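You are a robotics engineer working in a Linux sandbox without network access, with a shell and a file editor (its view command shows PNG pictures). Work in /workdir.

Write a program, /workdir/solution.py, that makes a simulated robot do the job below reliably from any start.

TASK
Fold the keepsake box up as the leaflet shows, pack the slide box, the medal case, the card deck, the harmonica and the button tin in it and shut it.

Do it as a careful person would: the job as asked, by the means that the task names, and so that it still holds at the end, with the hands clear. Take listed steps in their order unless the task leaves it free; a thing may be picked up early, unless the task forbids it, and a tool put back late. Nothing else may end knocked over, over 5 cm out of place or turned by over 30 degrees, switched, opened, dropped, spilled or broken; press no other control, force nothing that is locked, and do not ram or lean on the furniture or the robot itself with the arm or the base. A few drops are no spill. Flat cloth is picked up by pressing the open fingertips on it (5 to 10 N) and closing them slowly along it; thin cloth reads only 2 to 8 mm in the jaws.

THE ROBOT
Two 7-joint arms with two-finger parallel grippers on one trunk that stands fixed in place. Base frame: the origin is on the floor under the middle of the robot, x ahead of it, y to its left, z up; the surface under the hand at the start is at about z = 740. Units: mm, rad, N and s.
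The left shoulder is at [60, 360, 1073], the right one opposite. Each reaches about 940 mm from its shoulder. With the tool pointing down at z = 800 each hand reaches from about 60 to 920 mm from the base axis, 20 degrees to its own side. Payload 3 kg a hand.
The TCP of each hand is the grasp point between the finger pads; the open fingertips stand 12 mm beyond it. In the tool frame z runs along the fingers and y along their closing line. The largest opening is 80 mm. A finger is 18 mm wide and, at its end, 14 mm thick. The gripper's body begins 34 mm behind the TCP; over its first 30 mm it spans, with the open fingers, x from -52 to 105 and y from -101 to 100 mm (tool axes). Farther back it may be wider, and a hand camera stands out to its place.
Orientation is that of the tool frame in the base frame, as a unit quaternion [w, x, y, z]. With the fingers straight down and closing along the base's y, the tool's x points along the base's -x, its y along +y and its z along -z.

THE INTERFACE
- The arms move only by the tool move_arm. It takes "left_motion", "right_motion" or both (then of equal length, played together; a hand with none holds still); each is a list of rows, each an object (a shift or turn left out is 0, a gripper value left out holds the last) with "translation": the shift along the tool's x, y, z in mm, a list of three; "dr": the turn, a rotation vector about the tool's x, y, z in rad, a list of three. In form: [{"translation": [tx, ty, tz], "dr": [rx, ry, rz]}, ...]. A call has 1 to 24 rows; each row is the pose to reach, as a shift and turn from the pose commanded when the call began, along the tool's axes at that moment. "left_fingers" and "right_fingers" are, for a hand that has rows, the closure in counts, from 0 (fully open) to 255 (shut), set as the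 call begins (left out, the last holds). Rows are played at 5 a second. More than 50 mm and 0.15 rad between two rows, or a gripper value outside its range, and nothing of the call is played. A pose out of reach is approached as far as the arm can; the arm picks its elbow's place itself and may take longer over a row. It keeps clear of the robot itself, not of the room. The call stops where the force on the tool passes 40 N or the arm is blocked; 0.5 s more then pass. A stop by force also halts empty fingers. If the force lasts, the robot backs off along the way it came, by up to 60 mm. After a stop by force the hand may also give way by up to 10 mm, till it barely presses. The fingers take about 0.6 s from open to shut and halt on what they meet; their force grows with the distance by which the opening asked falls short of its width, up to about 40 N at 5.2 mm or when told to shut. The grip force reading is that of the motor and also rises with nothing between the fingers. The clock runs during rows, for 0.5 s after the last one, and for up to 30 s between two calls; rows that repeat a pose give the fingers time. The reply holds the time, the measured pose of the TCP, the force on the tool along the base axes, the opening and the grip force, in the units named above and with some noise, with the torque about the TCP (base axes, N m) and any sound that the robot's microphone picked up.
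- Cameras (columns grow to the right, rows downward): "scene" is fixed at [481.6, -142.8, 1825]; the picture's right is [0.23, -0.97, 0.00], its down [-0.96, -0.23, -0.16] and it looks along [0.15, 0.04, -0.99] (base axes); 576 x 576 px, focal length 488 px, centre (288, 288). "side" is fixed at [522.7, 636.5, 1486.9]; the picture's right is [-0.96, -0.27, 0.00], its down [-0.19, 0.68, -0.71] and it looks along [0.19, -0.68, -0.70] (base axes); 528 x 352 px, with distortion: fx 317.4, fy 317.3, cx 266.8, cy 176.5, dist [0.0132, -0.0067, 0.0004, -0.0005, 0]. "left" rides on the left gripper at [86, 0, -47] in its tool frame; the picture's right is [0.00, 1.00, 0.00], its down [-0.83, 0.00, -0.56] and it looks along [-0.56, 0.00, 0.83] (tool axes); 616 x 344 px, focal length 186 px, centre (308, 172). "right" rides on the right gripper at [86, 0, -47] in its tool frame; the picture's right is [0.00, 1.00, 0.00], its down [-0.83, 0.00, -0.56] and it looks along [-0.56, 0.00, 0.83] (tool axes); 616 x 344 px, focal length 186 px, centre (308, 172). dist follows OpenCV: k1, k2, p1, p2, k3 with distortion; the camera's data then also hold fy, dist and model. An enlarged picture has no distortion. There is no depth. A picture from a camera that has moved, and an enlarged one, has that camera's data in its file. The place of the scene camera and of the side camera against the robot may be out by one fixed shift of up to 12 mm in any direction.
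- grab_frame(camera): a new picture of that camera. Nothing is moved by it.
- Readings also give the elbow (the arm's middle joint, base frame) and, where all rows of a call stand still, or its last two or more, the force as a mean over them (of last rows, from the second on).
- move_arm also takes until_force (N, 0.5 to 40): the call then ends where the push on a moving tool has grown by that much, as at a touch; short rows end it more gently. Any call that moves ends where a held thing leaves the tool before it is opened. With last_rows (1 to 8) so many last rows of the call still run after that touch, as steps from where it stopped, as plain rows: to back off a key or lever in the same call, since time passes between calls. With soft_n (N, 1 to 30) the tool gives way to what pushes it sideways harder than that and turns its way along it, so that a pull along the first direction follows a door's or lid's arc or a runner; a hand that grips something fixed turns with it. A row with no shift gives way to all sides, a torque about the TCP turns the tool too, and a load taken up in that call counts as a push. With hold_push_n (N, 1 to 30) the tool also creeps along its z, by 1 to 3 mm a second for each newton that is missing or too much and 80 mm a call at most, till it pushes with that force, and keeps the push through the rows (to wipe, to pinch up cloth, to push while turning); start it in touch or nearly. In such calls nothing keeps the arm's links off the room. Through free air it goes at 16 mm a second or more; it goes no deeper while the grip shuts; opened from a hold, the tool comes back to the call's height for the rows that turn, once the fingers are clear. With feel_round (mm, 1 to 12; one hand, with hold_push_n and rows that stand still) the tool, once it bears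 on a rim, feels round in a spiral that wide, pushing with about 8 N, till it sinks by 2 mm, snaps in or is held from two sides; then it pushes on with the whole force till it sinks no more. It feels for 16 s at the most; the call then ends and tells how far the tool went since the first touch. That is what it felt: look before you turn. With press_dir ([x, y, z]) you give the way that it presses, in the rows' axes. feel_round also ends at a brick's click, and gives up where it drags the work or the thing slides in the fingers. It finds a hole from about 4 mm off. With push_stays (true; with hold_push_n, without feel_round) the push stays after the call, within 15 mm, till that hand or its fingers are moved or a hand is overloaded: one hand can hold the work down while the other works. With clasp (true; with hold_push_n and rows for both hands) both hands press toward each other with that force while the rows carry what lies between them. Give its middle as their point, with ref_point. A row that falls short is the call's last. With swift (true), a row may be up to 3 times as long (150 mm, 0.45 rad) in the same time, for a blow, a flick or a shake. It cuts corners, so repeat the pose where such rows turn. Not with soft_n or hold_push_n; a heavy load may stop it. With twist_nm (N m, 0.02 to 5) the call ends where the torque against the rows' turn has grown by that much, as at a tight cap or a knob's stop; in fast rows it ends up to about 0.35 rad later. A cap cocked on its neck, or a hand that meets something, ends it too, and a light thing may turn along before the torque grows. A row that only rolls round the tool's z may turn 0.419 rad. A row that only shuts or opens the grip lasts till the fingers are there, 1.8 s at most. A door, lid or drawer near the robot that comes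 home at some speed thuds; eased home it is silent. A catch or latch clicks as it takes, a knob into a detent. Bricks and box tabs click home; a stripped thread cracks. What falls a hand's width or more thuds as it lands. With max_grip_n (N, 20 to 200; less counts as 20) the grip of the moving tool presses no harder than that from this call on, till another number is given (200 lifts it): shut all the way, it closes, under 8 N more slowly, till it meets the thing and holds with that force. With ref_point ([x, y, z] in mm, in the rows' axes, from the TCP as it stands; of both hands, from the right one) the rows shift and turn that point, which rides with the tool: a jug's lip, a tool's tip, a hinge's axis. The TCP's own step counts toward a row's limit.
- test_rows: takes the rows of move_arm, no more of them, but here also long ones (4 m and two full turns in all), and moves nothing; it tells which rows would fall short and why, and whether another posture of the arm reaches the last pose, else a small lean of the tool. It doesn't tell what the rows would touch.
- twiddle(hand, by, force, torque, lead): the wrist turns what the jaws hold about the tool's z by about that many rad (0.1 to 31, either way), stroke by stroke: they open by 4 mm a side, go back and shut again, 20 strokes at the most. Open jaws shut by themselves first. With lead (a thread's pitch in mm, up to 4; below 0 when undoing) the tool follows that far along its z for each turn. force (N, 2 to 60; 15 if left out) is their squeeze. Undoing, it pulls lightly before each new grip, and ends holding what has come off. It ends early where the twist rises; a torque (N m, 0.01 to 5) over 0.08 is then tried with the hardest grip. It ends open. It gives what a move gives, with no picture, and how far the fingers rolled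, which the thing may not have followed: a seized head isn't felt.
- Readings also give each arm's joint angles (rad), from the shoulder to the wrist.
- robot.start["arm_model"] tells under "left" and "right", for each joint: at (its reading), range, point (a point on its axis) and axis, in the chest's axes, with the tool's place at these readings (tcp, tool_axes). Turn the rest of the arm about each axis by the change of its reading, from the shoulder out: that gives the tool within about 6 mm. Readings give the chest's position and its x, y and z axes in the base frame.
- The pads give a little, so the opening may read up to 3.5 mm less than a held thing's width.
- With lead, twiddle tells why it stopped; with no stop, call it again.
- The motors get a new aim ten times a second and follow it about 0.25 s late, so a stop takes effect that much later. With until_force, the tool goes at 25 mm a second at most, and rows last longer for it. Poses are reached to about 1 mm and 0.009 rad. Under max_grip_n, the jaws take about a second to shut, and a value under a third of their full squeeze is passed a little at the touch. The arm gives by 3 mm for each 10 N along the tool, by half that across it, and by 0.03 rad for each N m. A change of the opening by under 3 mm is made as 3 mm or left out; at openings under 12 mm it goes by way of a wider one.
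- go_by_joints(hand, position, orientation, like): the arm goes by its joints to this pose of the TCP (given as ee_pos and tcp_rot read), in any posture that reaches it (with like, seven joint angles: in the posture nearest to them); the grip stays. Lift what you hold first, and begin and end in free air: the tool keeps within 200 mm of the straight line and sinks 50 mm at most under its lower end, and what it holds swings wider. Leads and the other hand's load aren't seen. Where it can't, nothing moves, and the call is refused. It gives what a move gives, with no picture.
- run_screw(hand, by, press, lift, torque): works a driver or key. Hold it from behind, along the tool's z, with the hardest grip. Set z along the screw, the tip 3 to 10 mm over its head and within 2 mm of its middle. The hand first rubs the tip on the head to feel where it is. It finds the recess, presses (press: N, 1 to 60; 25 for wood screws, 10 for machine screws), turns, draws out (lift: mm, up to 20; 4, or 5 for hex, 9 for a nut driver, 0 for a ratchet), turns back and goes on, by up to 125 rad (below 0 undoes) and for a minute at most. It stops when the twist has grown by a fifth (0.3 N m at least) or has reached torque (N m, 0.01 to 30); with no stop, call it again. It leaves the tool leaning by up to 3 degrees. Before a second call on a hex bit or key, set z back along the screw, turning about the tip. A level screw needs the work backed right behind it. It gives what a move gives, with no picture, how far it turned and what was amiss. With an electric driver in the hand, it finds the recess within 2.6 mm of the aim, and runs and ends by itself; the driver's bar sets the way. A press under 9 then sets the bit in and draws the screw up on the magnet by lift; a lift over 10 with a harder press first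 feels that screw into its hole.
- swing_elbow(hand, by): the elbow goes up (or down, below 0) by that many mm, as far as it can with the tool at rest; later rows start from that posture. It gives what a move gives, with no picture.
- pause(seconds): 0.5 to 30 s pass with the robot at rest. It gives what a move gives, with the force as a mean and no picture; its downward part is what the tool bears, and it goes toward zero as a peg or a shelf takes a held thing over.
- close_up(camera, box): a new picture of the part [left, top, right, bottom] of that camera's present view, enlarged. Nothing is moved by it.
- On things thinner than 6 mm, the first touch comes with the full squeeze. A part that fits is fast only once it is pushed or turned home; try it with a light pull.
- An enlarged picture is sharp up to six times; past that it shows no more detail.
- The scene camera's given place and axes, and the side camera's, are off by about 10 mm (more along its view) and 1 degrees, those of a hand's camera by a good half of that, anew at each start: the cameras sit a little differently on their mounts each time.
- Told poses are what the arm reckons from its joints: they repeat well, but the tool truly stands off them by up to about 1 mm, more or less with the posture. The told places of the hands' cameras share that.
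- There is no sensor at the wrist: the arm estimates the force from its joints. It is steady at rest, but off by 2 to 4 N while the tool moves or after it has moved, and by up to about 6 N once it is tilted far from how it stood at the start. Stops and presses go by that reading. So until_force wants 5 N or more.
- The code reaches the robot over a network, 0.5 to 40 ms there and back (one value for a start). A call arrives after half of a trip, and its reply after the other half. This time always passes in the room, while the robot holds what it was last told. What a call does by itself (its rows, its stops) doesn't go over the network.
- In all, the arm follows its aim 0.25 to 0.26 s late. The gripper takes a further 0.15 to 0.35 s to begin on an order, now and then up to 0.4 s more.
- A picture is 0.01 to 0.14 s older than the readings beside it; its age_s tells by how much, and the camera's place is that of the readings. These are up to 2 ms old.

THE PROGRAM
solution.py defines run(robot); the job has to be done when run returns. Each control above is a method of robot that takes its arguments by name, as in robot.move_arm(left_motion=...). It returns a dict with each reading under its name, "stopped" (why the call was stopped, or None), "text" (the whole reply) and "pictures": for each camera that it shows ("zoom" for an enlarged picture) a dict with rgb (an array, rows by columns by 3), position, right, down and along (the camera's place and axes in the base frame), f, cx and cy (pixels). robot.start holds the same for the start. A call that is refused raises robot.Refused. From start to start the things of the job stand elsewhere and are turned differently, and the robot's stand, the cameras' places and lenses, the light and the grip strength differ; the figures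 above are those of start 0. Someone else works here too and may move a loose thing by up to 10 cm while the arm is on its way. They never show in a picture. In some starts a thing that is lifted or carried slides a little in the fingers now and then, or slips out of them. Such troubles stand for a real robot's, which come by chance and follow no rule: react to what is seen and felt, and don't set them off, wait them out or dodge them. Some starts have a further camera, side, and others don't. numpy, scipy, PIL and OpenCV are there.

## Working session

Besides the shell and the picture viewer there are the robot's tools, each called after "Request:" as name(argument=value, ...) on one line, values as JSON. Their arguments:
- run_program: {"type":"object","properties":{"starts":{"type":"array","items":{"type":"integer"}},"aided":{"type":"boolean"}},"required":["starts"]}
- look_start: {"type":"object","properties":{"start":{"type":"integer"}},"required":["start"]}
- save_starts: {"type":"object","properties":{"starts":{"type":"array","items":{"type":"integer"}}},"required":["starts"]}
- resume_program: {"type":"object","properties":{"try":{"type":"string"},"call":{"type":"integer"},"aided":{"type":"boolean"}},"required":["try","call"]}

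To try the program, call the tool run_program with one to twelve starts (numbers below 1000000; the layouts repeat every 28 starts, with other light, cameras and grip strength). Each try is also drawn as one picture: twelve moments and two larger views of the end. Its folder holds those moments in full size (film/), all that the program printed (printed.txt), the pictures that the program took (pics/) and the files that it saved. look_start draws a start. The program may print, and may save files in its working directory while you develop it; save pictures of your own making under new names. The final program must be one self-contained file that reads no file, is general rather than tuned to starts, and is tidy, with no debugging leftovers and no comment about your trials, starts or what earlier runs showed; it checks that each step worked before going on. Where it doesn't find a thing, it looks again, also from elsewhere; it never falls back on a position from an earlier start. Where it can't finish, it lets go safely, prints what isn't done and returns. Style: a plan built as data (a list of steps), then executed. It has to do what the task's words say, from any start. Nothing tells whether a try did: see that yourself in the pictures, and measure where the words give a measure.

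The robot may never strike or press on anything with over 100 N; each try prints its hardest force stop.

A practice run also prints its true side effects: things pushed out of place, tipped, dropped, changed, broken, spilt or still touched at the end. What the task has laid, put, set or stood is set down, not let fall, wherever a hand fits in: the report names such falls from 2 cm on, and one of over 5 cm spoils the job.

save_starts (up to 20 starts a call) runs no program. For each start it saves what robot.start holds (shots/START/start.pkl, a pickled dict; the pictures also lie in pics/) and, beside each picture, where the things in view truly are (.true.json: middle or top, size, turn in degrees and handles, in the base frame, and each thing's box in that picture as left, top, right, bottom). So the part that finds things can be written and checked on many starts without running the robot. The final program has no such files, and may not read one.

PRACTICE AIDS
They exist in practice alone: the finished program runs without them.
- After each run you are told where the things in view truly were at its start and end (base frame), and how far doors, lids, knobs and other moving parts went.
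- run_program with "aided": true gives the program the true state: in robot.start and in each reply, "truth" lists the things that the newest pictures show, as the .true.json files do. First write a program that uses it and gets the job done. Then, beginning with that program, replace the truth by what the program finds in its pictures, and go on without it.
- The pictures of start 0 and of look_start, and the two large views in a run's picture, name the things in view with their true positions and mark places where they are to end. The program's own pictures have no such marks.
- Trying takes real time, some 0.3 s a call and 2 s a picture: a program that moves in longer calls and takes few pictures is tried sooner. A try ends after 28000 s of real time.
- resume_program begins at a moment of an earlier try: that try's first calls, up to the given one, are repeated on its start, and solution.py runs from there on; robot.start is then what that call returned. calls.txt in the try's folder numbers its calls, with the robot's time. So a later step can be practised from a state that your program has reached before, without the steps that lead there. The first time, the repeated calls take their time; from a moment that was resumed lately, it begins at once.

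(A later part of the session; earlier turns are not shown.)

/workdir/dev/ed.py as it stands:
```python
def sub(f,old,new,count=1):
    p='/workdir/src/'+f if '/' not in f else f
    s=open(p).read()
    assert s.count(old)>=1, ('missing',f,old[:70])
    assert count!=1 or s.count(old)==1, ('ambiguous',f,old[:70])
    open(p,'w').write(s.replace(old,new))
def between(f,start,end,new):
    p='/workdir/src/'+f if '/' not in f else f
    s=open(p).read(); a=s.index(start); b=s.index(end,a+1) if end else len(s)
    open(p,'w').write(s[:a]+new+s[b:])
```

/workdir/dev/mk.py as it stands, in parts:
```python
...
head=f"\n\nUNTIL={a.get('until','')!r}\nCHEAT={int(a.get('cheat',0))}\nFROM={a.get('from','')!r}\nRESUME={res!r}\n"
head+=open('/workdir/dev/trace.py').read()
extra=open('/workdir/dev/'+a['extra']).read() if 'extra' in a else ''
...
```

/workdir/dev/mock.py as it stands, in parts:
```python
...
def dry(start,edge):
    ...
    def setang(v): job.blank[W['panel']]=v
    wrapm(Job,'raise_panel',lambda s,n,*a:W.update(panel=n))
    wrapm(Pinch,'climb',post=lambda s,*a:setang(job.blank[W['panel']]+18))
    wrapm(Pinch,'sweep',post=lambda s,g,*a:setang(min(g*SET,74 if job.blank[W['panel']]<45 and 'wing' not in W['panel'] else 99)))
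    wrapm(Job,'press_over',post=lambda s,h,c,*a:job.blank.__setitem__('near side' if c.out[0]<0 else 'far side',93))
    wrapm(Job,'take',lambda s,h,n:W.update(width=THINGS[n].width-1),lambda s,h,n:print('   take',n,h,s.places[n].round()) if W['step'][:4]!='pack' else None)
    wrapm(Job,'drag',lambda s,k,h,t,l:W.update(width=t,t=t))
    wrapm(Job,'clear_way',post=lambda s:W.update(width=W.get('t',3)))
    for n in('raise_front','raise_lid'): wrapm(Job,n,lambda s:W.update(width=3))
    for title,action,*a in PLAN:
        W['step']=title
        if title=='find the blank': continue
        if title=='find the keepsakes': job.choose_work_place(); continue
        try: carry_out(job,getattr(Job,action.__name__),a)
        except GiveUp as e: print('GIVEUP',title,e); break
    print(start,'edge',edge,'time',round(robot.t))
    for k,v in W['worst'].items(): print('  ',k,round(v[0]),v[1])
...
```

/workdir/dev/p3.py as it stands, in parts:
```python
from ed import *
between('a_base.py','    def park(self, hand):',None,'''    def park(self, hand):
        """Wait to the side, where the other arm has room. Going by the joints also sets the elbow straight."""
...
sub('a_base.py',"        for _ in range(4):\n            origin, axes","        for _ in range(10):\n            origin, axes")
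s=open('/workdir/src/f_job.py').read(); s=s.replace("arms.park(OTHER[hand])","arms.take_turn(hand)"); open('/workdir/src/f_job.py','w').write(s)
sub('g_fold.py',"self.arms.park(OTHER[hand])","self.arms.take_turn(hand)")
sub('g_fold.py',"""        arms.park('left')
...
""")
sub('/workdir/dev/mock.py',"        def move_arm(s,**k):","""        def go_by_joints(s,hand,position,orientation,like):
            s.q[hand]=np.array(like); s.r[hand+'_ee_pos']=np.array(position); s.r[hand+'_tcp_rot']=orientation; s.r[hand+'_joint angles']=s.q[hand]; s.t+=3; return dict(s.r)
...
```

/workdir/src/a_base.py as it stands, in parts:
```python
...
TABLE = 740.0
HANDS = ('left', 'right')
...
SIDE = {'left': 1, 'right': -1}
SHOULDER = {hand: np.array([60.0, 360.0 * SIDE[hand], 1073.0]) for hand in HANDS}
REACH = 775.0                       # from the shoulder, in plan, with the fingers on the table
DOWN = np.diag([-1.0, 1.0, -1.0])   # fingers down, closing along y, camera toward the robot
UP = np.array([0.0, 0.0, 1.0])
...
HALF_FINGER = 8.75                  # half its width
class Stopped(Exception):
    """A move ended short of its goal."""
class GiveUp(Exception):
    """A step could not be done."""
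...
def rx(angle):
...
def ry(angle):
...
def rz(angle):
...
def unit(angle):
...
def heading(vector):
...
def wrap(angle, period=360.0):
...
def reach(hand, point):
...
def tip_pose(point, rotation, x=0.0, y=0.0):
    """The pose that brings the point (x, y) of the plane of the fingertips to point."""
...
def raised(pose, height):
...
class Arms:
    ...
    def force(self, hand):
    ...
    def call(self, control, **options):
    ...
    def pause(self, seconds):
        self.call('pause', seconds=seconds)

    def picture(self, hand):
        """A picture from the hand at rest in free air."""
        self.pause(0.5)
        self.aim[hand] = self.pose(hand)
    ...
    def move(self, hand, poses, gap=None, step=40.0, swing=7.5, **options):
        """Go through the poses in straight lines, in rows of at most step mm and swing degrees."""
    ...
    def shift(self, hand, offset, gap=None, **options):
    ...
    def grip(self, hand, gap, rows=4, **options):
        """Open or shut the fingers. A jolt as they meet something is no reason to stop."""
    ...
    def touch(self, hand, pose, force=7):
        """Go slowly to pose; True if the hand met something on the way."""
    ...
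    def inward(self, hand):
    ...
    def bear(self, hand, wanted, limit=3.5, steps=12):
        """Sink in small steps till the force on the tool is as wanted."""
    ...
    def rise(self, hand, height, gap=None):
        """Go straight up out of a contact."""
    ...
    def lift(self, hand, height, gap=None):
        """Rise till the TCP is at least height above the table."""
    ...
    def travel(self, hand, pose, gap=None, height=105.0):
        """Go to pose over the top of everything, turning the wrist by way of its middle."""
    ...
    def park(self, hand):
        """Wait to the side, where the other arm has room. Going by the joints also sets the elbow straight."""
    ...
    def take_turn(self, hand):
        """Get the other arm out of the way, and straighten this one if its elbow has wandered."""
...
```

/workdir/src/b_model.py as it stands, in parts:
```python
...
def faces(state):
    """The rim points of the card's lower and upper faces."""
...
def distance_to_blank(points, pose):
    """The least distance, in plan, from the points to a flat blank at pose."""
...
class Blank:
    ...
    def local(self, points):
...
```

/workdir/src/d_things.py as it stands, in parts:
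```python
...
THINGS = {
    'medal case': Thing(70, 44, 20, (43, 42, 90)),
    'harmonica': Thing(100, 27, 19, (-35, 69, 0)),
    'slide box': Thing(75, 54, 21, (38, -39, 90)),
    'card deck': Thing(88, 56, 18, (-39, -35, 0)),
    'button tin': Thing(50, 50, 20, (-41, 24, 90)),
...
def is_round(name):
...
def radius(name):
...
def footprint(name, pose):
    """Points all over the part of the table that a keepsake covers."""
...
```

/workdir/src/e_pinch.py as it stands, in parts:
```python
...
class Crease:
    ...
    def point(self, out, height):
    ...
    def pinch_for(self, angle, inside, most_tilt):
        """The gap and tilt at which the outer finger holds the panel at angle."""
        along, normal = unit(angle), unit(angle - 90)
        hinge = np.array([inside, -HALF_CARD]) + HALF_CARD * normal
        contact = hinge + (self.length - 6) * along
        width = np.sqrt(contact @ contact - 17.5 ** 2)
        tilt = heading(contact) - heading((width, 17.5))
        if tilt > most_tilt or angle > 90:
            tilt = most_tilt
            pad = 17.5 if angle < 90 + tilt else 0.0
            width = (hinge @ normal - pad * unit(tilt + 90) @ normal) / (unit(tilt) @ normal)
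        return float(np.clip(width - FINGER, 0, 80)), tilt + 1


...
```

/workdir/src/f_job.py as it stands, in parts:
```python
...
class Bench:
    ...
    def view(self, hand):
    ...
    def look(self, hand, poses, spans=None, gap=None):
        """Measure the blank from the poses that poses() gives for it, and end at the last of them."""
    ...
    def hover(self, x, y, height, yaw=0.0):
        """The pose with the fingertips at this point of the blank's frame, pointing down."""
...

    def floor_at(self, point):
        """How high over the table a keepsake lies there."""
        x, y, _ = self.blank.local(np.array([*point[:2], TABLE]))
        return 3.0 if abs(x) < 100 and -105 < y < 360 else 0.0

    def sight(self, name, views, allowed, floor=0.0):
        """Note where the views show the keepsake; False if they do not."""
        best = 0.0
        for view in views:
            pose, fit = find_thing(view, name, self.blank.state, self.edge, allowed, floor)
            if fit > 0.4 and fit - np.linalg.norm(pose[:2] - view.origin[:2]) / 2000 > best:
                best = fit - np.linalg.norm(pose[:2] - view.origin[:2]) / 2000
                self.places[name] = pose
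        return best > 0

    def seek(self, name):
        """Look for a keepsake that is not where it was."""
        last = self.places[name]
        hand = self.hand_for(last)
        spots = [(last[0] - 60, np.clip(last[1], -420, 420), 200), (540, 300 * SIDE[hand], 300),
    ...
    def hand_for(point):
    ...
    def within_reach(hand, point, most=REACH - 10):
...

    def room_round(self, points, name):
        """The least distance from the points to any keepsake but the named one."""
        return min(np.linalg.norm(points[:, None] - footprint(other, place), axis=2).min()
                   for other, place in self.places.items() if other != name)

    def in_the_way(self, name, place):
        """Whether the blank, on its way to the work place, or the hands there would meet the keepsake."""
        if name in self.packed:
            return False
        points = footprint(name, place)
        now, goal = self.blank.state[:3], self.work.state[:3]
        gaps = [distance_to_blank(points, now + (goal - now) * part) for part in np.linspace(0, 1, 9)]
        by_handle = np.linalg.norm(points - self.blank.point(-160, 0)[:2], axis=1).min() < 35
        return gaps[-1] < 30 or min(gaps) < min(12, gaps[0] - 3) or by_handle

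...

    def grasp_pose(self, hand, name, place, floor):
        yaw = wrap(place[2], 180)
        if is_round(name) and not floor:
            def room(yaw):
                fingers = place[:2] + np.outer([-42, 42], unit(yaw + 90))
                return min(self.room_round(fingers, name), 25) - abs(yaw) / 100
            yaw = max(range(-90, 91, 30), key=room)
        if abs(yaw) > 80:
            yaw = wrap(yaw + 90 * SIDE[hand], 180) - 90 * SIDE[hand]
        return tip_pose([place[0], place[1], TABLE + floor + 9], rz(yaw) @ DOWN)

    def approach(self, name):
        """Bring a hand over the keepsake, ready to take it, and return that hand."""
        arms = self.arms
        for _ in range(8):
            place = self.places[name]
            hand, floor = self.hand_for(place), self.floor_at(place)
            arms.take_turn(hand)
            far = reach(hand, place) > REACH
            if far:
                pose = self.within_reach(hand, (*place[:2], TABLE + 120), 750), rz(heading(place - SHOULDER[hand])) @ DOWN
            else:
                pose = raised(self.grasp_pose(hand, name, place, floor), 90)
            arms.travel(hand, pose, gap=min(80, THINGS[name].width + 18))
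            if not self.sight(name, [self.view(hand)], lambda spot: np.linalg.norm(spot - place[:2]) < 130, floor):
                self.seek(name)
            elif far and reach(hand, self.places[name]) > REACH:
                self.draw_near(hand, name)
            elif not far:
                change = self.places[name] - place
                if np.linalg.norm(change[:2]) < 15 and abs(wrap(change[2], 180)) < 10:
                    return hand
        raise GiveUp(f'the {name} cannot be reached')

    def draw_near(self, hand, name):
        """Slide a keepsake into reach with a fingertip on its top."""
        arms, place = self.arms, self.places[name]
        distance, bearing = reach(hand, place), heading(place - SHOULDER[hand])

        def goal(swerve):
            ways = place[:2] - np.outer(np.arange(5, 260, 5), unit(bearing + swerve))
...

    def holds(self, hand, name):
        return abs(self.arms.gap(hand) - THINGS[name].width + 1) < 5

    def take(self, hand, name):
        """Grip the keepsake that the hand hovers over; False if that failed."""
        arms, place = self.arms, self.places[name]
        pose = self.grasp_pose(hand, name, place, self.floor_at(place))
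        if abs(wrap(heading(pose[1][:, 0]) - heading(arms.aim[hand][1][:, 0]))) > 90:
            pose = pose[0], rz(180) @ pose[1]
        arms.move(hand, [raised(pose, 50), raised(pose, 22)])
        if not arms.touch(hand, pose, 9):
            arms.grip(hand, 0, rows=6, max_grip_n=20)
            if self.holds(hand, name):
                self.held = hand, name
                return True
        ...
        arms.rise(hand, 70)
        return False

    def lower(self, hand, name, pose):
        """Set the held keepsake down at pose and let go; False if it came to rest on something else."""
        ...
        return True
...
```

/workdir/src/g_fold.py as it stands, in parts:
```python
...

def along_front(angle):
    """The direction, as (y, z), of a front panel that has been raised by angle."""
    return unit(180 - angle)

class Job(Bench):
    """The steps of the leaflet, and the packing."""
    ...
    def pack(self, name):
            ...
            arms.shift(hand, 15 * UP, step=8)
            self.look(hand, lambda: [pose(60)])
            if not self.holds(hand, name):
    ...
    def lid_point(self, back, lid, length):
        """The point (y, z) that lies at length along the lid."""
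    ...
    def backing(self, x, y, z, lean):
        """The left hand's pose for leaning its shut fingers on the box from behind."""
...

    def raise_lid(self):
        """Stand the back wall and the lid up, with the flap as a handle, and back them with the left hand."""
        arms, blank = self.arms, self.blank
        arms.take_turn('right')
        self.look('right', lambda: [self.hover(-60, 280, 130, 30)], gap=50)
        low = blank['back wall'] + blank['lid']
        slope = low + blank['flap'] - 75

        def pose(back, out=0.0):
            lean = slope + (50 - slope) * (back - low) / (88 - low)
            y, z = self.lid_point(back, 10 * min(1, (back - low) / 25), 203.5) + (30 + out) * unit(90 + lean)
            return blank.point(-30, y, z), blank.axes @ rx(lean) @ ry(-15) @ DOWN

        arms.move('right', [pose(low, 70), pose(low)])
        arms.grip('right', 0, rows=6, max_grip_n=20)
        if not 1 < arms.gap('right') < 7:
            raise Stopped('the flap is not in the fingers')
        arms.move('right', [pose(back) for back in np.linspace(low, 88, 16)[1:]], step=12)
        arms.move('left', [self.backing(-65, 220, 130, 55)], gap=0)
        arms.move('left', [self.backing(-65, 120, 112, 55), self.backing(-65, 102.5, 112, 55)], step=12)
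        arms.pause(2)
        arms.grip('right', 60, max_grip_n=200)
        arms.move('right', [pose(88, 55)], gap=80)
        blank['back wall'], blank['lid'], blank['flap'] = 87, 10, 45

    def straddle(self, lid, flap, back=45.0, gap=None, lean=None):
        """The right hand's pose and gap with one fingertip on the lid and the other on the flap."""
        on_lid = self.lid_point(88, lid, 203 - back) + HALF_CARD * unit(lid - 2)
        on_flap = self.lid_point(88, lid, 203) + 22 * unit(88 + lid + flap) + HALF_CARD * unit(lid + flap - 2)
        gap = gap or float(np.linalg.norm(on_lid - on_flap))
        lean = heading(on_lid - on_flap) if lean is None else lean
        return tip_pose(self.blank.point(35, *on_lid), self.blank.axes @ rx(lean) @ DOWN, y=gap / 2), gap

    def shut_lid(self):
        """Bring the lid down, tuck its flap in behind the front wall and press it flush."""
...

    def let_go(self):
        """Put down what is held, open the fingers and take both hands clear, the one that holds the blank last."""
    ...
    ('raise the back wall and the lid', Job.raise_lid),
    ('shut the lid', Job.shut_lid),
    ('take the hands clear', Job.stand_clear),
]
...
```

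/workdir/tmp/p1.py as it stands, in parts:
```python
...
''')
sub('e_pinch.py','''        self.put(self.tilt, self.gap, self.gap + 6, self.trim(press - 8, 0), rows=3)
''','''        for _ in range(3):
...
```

View /workdir/tmp/m.png

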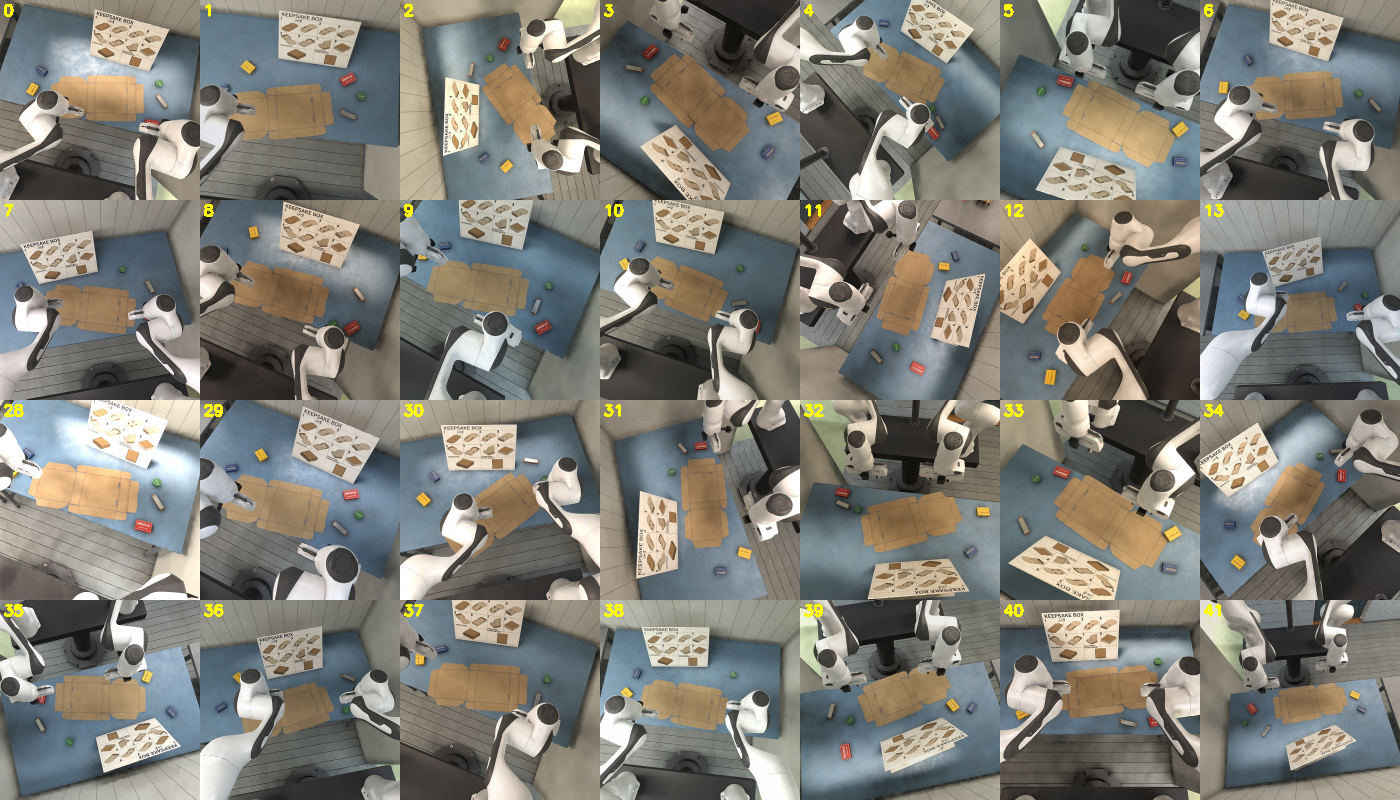

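```bash
cd /workdir/dev; cat > p4.py <<'E'
from ed import *
between('g_fold.py','    def raise_lid(self):','    def straddle(','''    def raise_lid(self):
        """Stand the back wall and the lid up, with the flap as a handle, and back them with the left hand."""
        arms, blank = self.arms, self.blank
        arms.take_turn('right')
        if blank['back wall']:
            self.look('right', lambda: [self.hover(-210, 60, 260)], {'back wall': (0, 90), 'lid': (0, 70)}, gap=50)
        else:
            self.look('right', lambda: [self.hover(-60, 280, 130, 30)], gap=50)
        first = np.array([blank['back wall'], blank['lid'], min(55, blank['back wall'] + blank['lid'] + blank['flap'] - 75)])

        def pose(part, out=0.0):
            back, lid, lean = first + ([88, 10, 50] - first) * [part, min(1, 3.5 * part), part]
            y, z = self.lid_point(back, lid, 203.5) + (30 + out) * unit(90 + lean)
            return blank.point(-30, y, z), blank.axes @ rx(lean) @ ry(-15) @ DOWN

        arms.move('right', [pose(0, 70), pose(0)])
        arms.grip('right', 0, rows=6, max_grip_n=20)
        if 1 < arms.gap('right') < 7:
            blank['back wall'], blank['lid'] = 45, 8
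            arms.move('right', [pose(part) for part in np.linspace(0, 1, 16)[1:]], step=12)
        if not 1 < arms.gap('right') < 7:
            raise Stopped('the flap is not in the fingers')
        self.holder = 'left'
        arms.move('left', [self.backing(-65, 220, 130, 55)], gap=0)
        arms.move('left', [self.backing(-65, 120, 112, 55), self.backing(-65, 102.5, 112, 55)], step=12)
        arms.pause(2)
        arms.grip('right', 60, max_grip_n=200)
        arms.move('right', [pose(1, 55)], gap=80)
        blank['back wall'], blank['lid'], blank['flap'] = 86, 7, 47
        self.look('right', lambda: [self.hover(-40, -90, 260)], {'lid': (-4, 36)})

''')
between('g_fold.py','    def shut_lid(self):','    def let_go(self):','''    def lid_slope(self):
        """Look by how many degrees the lid stands open."""
        self.blank['back wall'], self.blank['flap'] = 88, 87
        self.look('right', lambda: [self.hover(-120, -95, 170)], {'lid': (56, 96)}, gap=80)
        return 180 - self.blank['back wall'] - self.blank['lid']

    def tuck_flap(self):
        """Bring the lid down and tuck its flap in behind the front wall, with the left hand as a stop for the box."""
        arms = self.arms
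        if not self.holder:
            self.raise_lid()
        start, _ = self.straddle(1, 105, 18, 80, -8)
        arms.travel('right', start, height=start[0][2] + 70 - TABLE)
        arms.move('right', [self.straddle(lid, 105, 18 + lid / 5, 80, -8)[0] for lid in (8, 16, 24, 32)], step=12)
        arms.move('left', [self.backing(-65, 122, 112, 55), self.backing(30, 122, 40, 35),
                           self.backing(30, 109.3, 40, 35)], step=12)
        for _ in range(3):
            arms.move('right', [self.straddle(lid, 105, 25, 80, -10)[0] for lid in (40, 48, 56, 62, 68, 73)], step=12)
            for lid, flap in TUCK:
                pose, gap = self.straddle(lid, flap)
                arms.move('right', [pose] * 2, gap, step=10, swing=3.5)
            pose, gap = self.straddle(*TUCK[-1], gap=gap + 8)
            arms.move('right', [pose] * 3, gap)
            arms.rise('right', 110)
            self.blank['lid'] = 86
            if self.lid_slope() < 14:
                return
            arms.lift('right', 230)
        raise GiveUp('the flap does not go in')

    def press_lid(self):
        """Press the lid flush with the walls."""
        arms = self.arms
        for _ in range(3):
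            arms.travel('right', self.hover(0, -60, 85), gap=0, height=135)
            arms.touch('right', self.hover(0, -60, 53), 14)
            arms.pause(4)
            arms.rise('right', 60)
            if self.holder:
                self.holder = None
                arms.shift('left', self.blank.axes @ [0, 60, 0])
                arms.park('left')
            self.blank['lid'] = 92
            if self.lid_slope() < 3.5:
                return
        raise GiveUp('the lid does not stay shut')

''')
sub('g_fold.py',"    ('shut the lid', Job.shut_lid),\n","    ('bring the lid down and tuck its flap in', Job.tuck_flap),\n    ('press the lid shut', Job.press_lid),\n")
sub('g_fold.py',"\n\ndef along_front(","""
# The tucking in of the flap: the angles of the lid and the flap that the fingers are set for.
TUCK = ((73, 15), (73, 35), (73, 55), (73, 75), (73, 92), (74, 112), (78, 110), (81, 106), (83, 101))


def along_front(""")
sub('g_fold.py',"self.look(hand, lambda: [pose(60)])","self.look(hand, lambda: [self.hover(0, 0, 72), pose(60)])")
sub('e_pinch.py',"np.sqrt(contact @ contact - 17.5 ** 2)","np.sqrt(max(contact @ contact - 17.5 ** 2, 0))")
sub('a_base.py',"""        self.call('pause', seconds=seconds)
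""","""        self.call('pause', seconds=seconds)
        if self.reply['stopped']:
            self.aim = {hand: self.pose(hand) for hand in HANDS}
            raise Stopped(self.reply['stopped'])
""")
between('f_job.py','    def floor_at(self, point):','    def sight(','''    def floor_at(self, point):
        """How high over the table a keepsake lies there."""
        x, y, _ = self.blank.local(np.array([*point[:2], TABLE]))
        under = [THINGS[name].height for name in self.packed
                 if np.linalg.norm(footprint(name, self.places[name]) - point[:2], axis=1).min() < 10]
        return 3.0 + max(under, default=0) if abs(x) < 100 and -105 < y < 360 else 0.0

''')
between('f_job.py','    def room_round(','    def in_the_way(','''    def room_round(self, points, name):
        """The least distance, in plan, from the points to any standing card or any other keepsake on the same level."""
        card = faces(self.blank.state)[1]
        others = [footprint(other, place) for other, place in self.places.items()
                  if other != name and (other not in self.packed or self.floor_at(self.places[name]) < 10)]
        things = np.concatenate([card[card[:, 2] > TABLE + 12, :2], *others])
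        return np.linalg.norm(points[:, None] - things, axis=2).min()

    def finger_room(self, name, place):
        """How much the open fingers have to spare beside the keepsake."""
        across = (THINGS[name].width / 2 + 14) * unit(place[2] + 90)
        return self.room_round(place[:2] + np.outer([-1, 1], across), name) - 11

''')
between('f_job.py','    def grasp_pose(','    def holds(','''    def grasp_pose(self, hand, name, place, floor):
        yaw = wrap(place[2], 180)
        if abs(yaw) > 80:
            yaw = wrap(yaw + 90 * SIDE[hand], 180) - 90 * SIDE[hand]
        return tip_pose([place[0], place[1], TABLE + floor + 9], rz(yaw) @ DOWN)

    def approach(self, name):
        """Bring a hand over the keepsake, ready to take it, and return that hand."""
        arms = self.arms
        for attempt in range(10):
            place = self.places[name]
            hand, floor = self.hand_for(place), self.floor_at(place)
            arms.take_turn(hand)
            far = reach(hand, place) > REACH
            if far:
                pose = self.within_reach(hand, (*place[:2], TABLE + 120), 750), rz(heading(place - SHOULDER[hand])) @ DOWN
            else:
                pose = raised(self.grasp_pose(hand, name, place, floor), 90)
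            arms.travel(hand, pose, gap=min(80, THINGS[name].width + 18))
            if not self.sight(name, [self.view(hand)], lambda spot: np.linalg.norm(spot - place[:2]) < 130, floor):
                self.seek(name)
                continue
            change, place = self.places[name] - place, self.places[name]
            if far and reach(hand, place) > REACH:
                self.slide(hand, name, self.nearer_spot(hand, name))
            elif not far and np.linalg.norm(change[:2]) < 15 and abs(wrap(change[2], 180)) < 10:
                if self.finger_room(name, place) > 0 or attempt > 5:
                    return hand
                self.slide(hand, name, self.freer_spot(name))
        raise GiveUp(f'the {name} cannot be reached')

    def nearer_spot(self, hand, name):
        """Where a keepsake can be slid to, so that the hand reaches it."""
        place = self.places[name]

        def option(swerve):
            ways = place[:2] - np.outer(np.arange(5, 260, 5), unit(heading(place - SHOULDER[hand]) + swerve))
            path = ways[:np.argmax([reach(hand, way) < REACH - 25 for way in ways]) + 1]
            room = min(self.room_round(path, name), distance_to_blank(path, self.blank.state) + 30)
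            return min(room, radius(name) + 30) - abs(swerve) / 10, path[-1]

        return max(map(option, range(-45, 46, 15)), key=lambda option: option[0])[1]

    def freer_spot(self, name):
        """Where a keepsake can be slid to, so that the fingers fit beside it."""
        def merit(shift):
            place = self.places[name] + [*shift, 0]
            room = min(self.finger_room(name, place), self.room_round(footprint(name, place), name), 12)
            return room - np.linalg.norm(shift) / 20 - 50 * (place[0] < self.edge + 40)

        shifts = [length * unit(angle) for length in (14, 28) for angle in range(0, 360, 30)]
        return self.places[name][:2] + max(shifts, key=merit)

    def slide(self, hand, name, end):
        """Slide a keepsake to end with a fingertip on its top."""
        arms, place = self.arms, self.places[name]
        lean = np.clip((reach(hand, place) - 770) / 3.3, 8, 35)
        rotation = rz(heading(place - SHOULDER[hand])) @ ry(-lean) @ DOWN
        pose = tip_pose([*place[:2], TABLE + self.floor_at(place) + THINGS[name].height], rotation, x=HALF_FINGER)
        arms.move(hand, [(pose[0] + 80 * UP + 30 * arms.inward(hand), rotation), raised(pose, 40), raised(pose, 15),
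                         raised(pose, 3)], gap=0)
        arms.bear(hand, arms.force(hand) + 12 * UP, steps=5)
        arms.shift(hand, np.append(end - place[:2], 0), step=8)
        arms.rise(hand, 60)
        self.places[name] = np.append(end, place[2])

''')
sub('f_job.py',"""                self.places[name] = pose
        return best > 0
""","""                self.places[name] = pose
        if best and is_round(name):
            spot = self.places[name][:2]
            yaw = max(range(-90, 91, 30), key=lambda yaw: min(self.finger_room(name, [*spot, yaw]), 10) - abs(yaw) / 100)
            self.places[name] = np.append(spot, yaw)
        return best > 0
""")
between('f_job.py',"        if not arms.touch(hand, pose, 9):\n            arms.grip(hand, 0, rows=6, max_grip_n=20)\n            if self.holds","    def lower(","""        if arms.touch(hand, pose, 9):
            arms.shift(hand, 3 * UP)
        arms.grip(hand, 0, rows=6, max_grip_n=20)
        if self.holds(hand, name):
            self.held = hand, name
            return True
        arms.grip(hand, min(80, arms.gap(hand) + 15), max_grip_n=200)
        arms.rise(hand, 70)
        return False

""")
sub('/workdir/dev/trace.py','draw_near','slide')
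sub('/workdir/dev/mock.py',"for n in('raise_front','raise_lid')","for n in('raise_front','raise_lid')")
E
python3 p4.py; cd ..; python3 dev/mock.py 1:500 12:440 4:545 2>&1 | tail -20
```

```text
1 edge 500.0 time 1109
   ('bring the lid down and tuck its flap in', 'near') -39 [650.0, -82.0, 785.0]
   take harmonica left [511. 193. -77.]
   take card deck left [ 524.  358. -102.]
12 edge 440.0 time 1145
   ('raise the back wall and the lid', 'near') -9 [590.0, -185.0, 837.0]
   ('bring the lid down and tuck its flap in', 'near') -35 [650.0, 82.0, 785.0]
   take button tin right [ 616. -288. -158.]
4 edge 545.0 time 1099
   ('bring the lid down and tuck its flap in', 'near') -41 [660.0, -82.0, 785.0]
```

```bash
cd /workdir && wc -l src/*.py && ls runs | tail -5
```

```text
  259 src/a_base.py
  124 src/b_model.py
  237 src/c_vision.py
  113 src/d_things.py
  164 src/e_pinch.py
  418 src/f_job.py
  421 src/g_fold.py
 1736 total
087_start2
087_start4
087_start6
087_start7
087_start8
```

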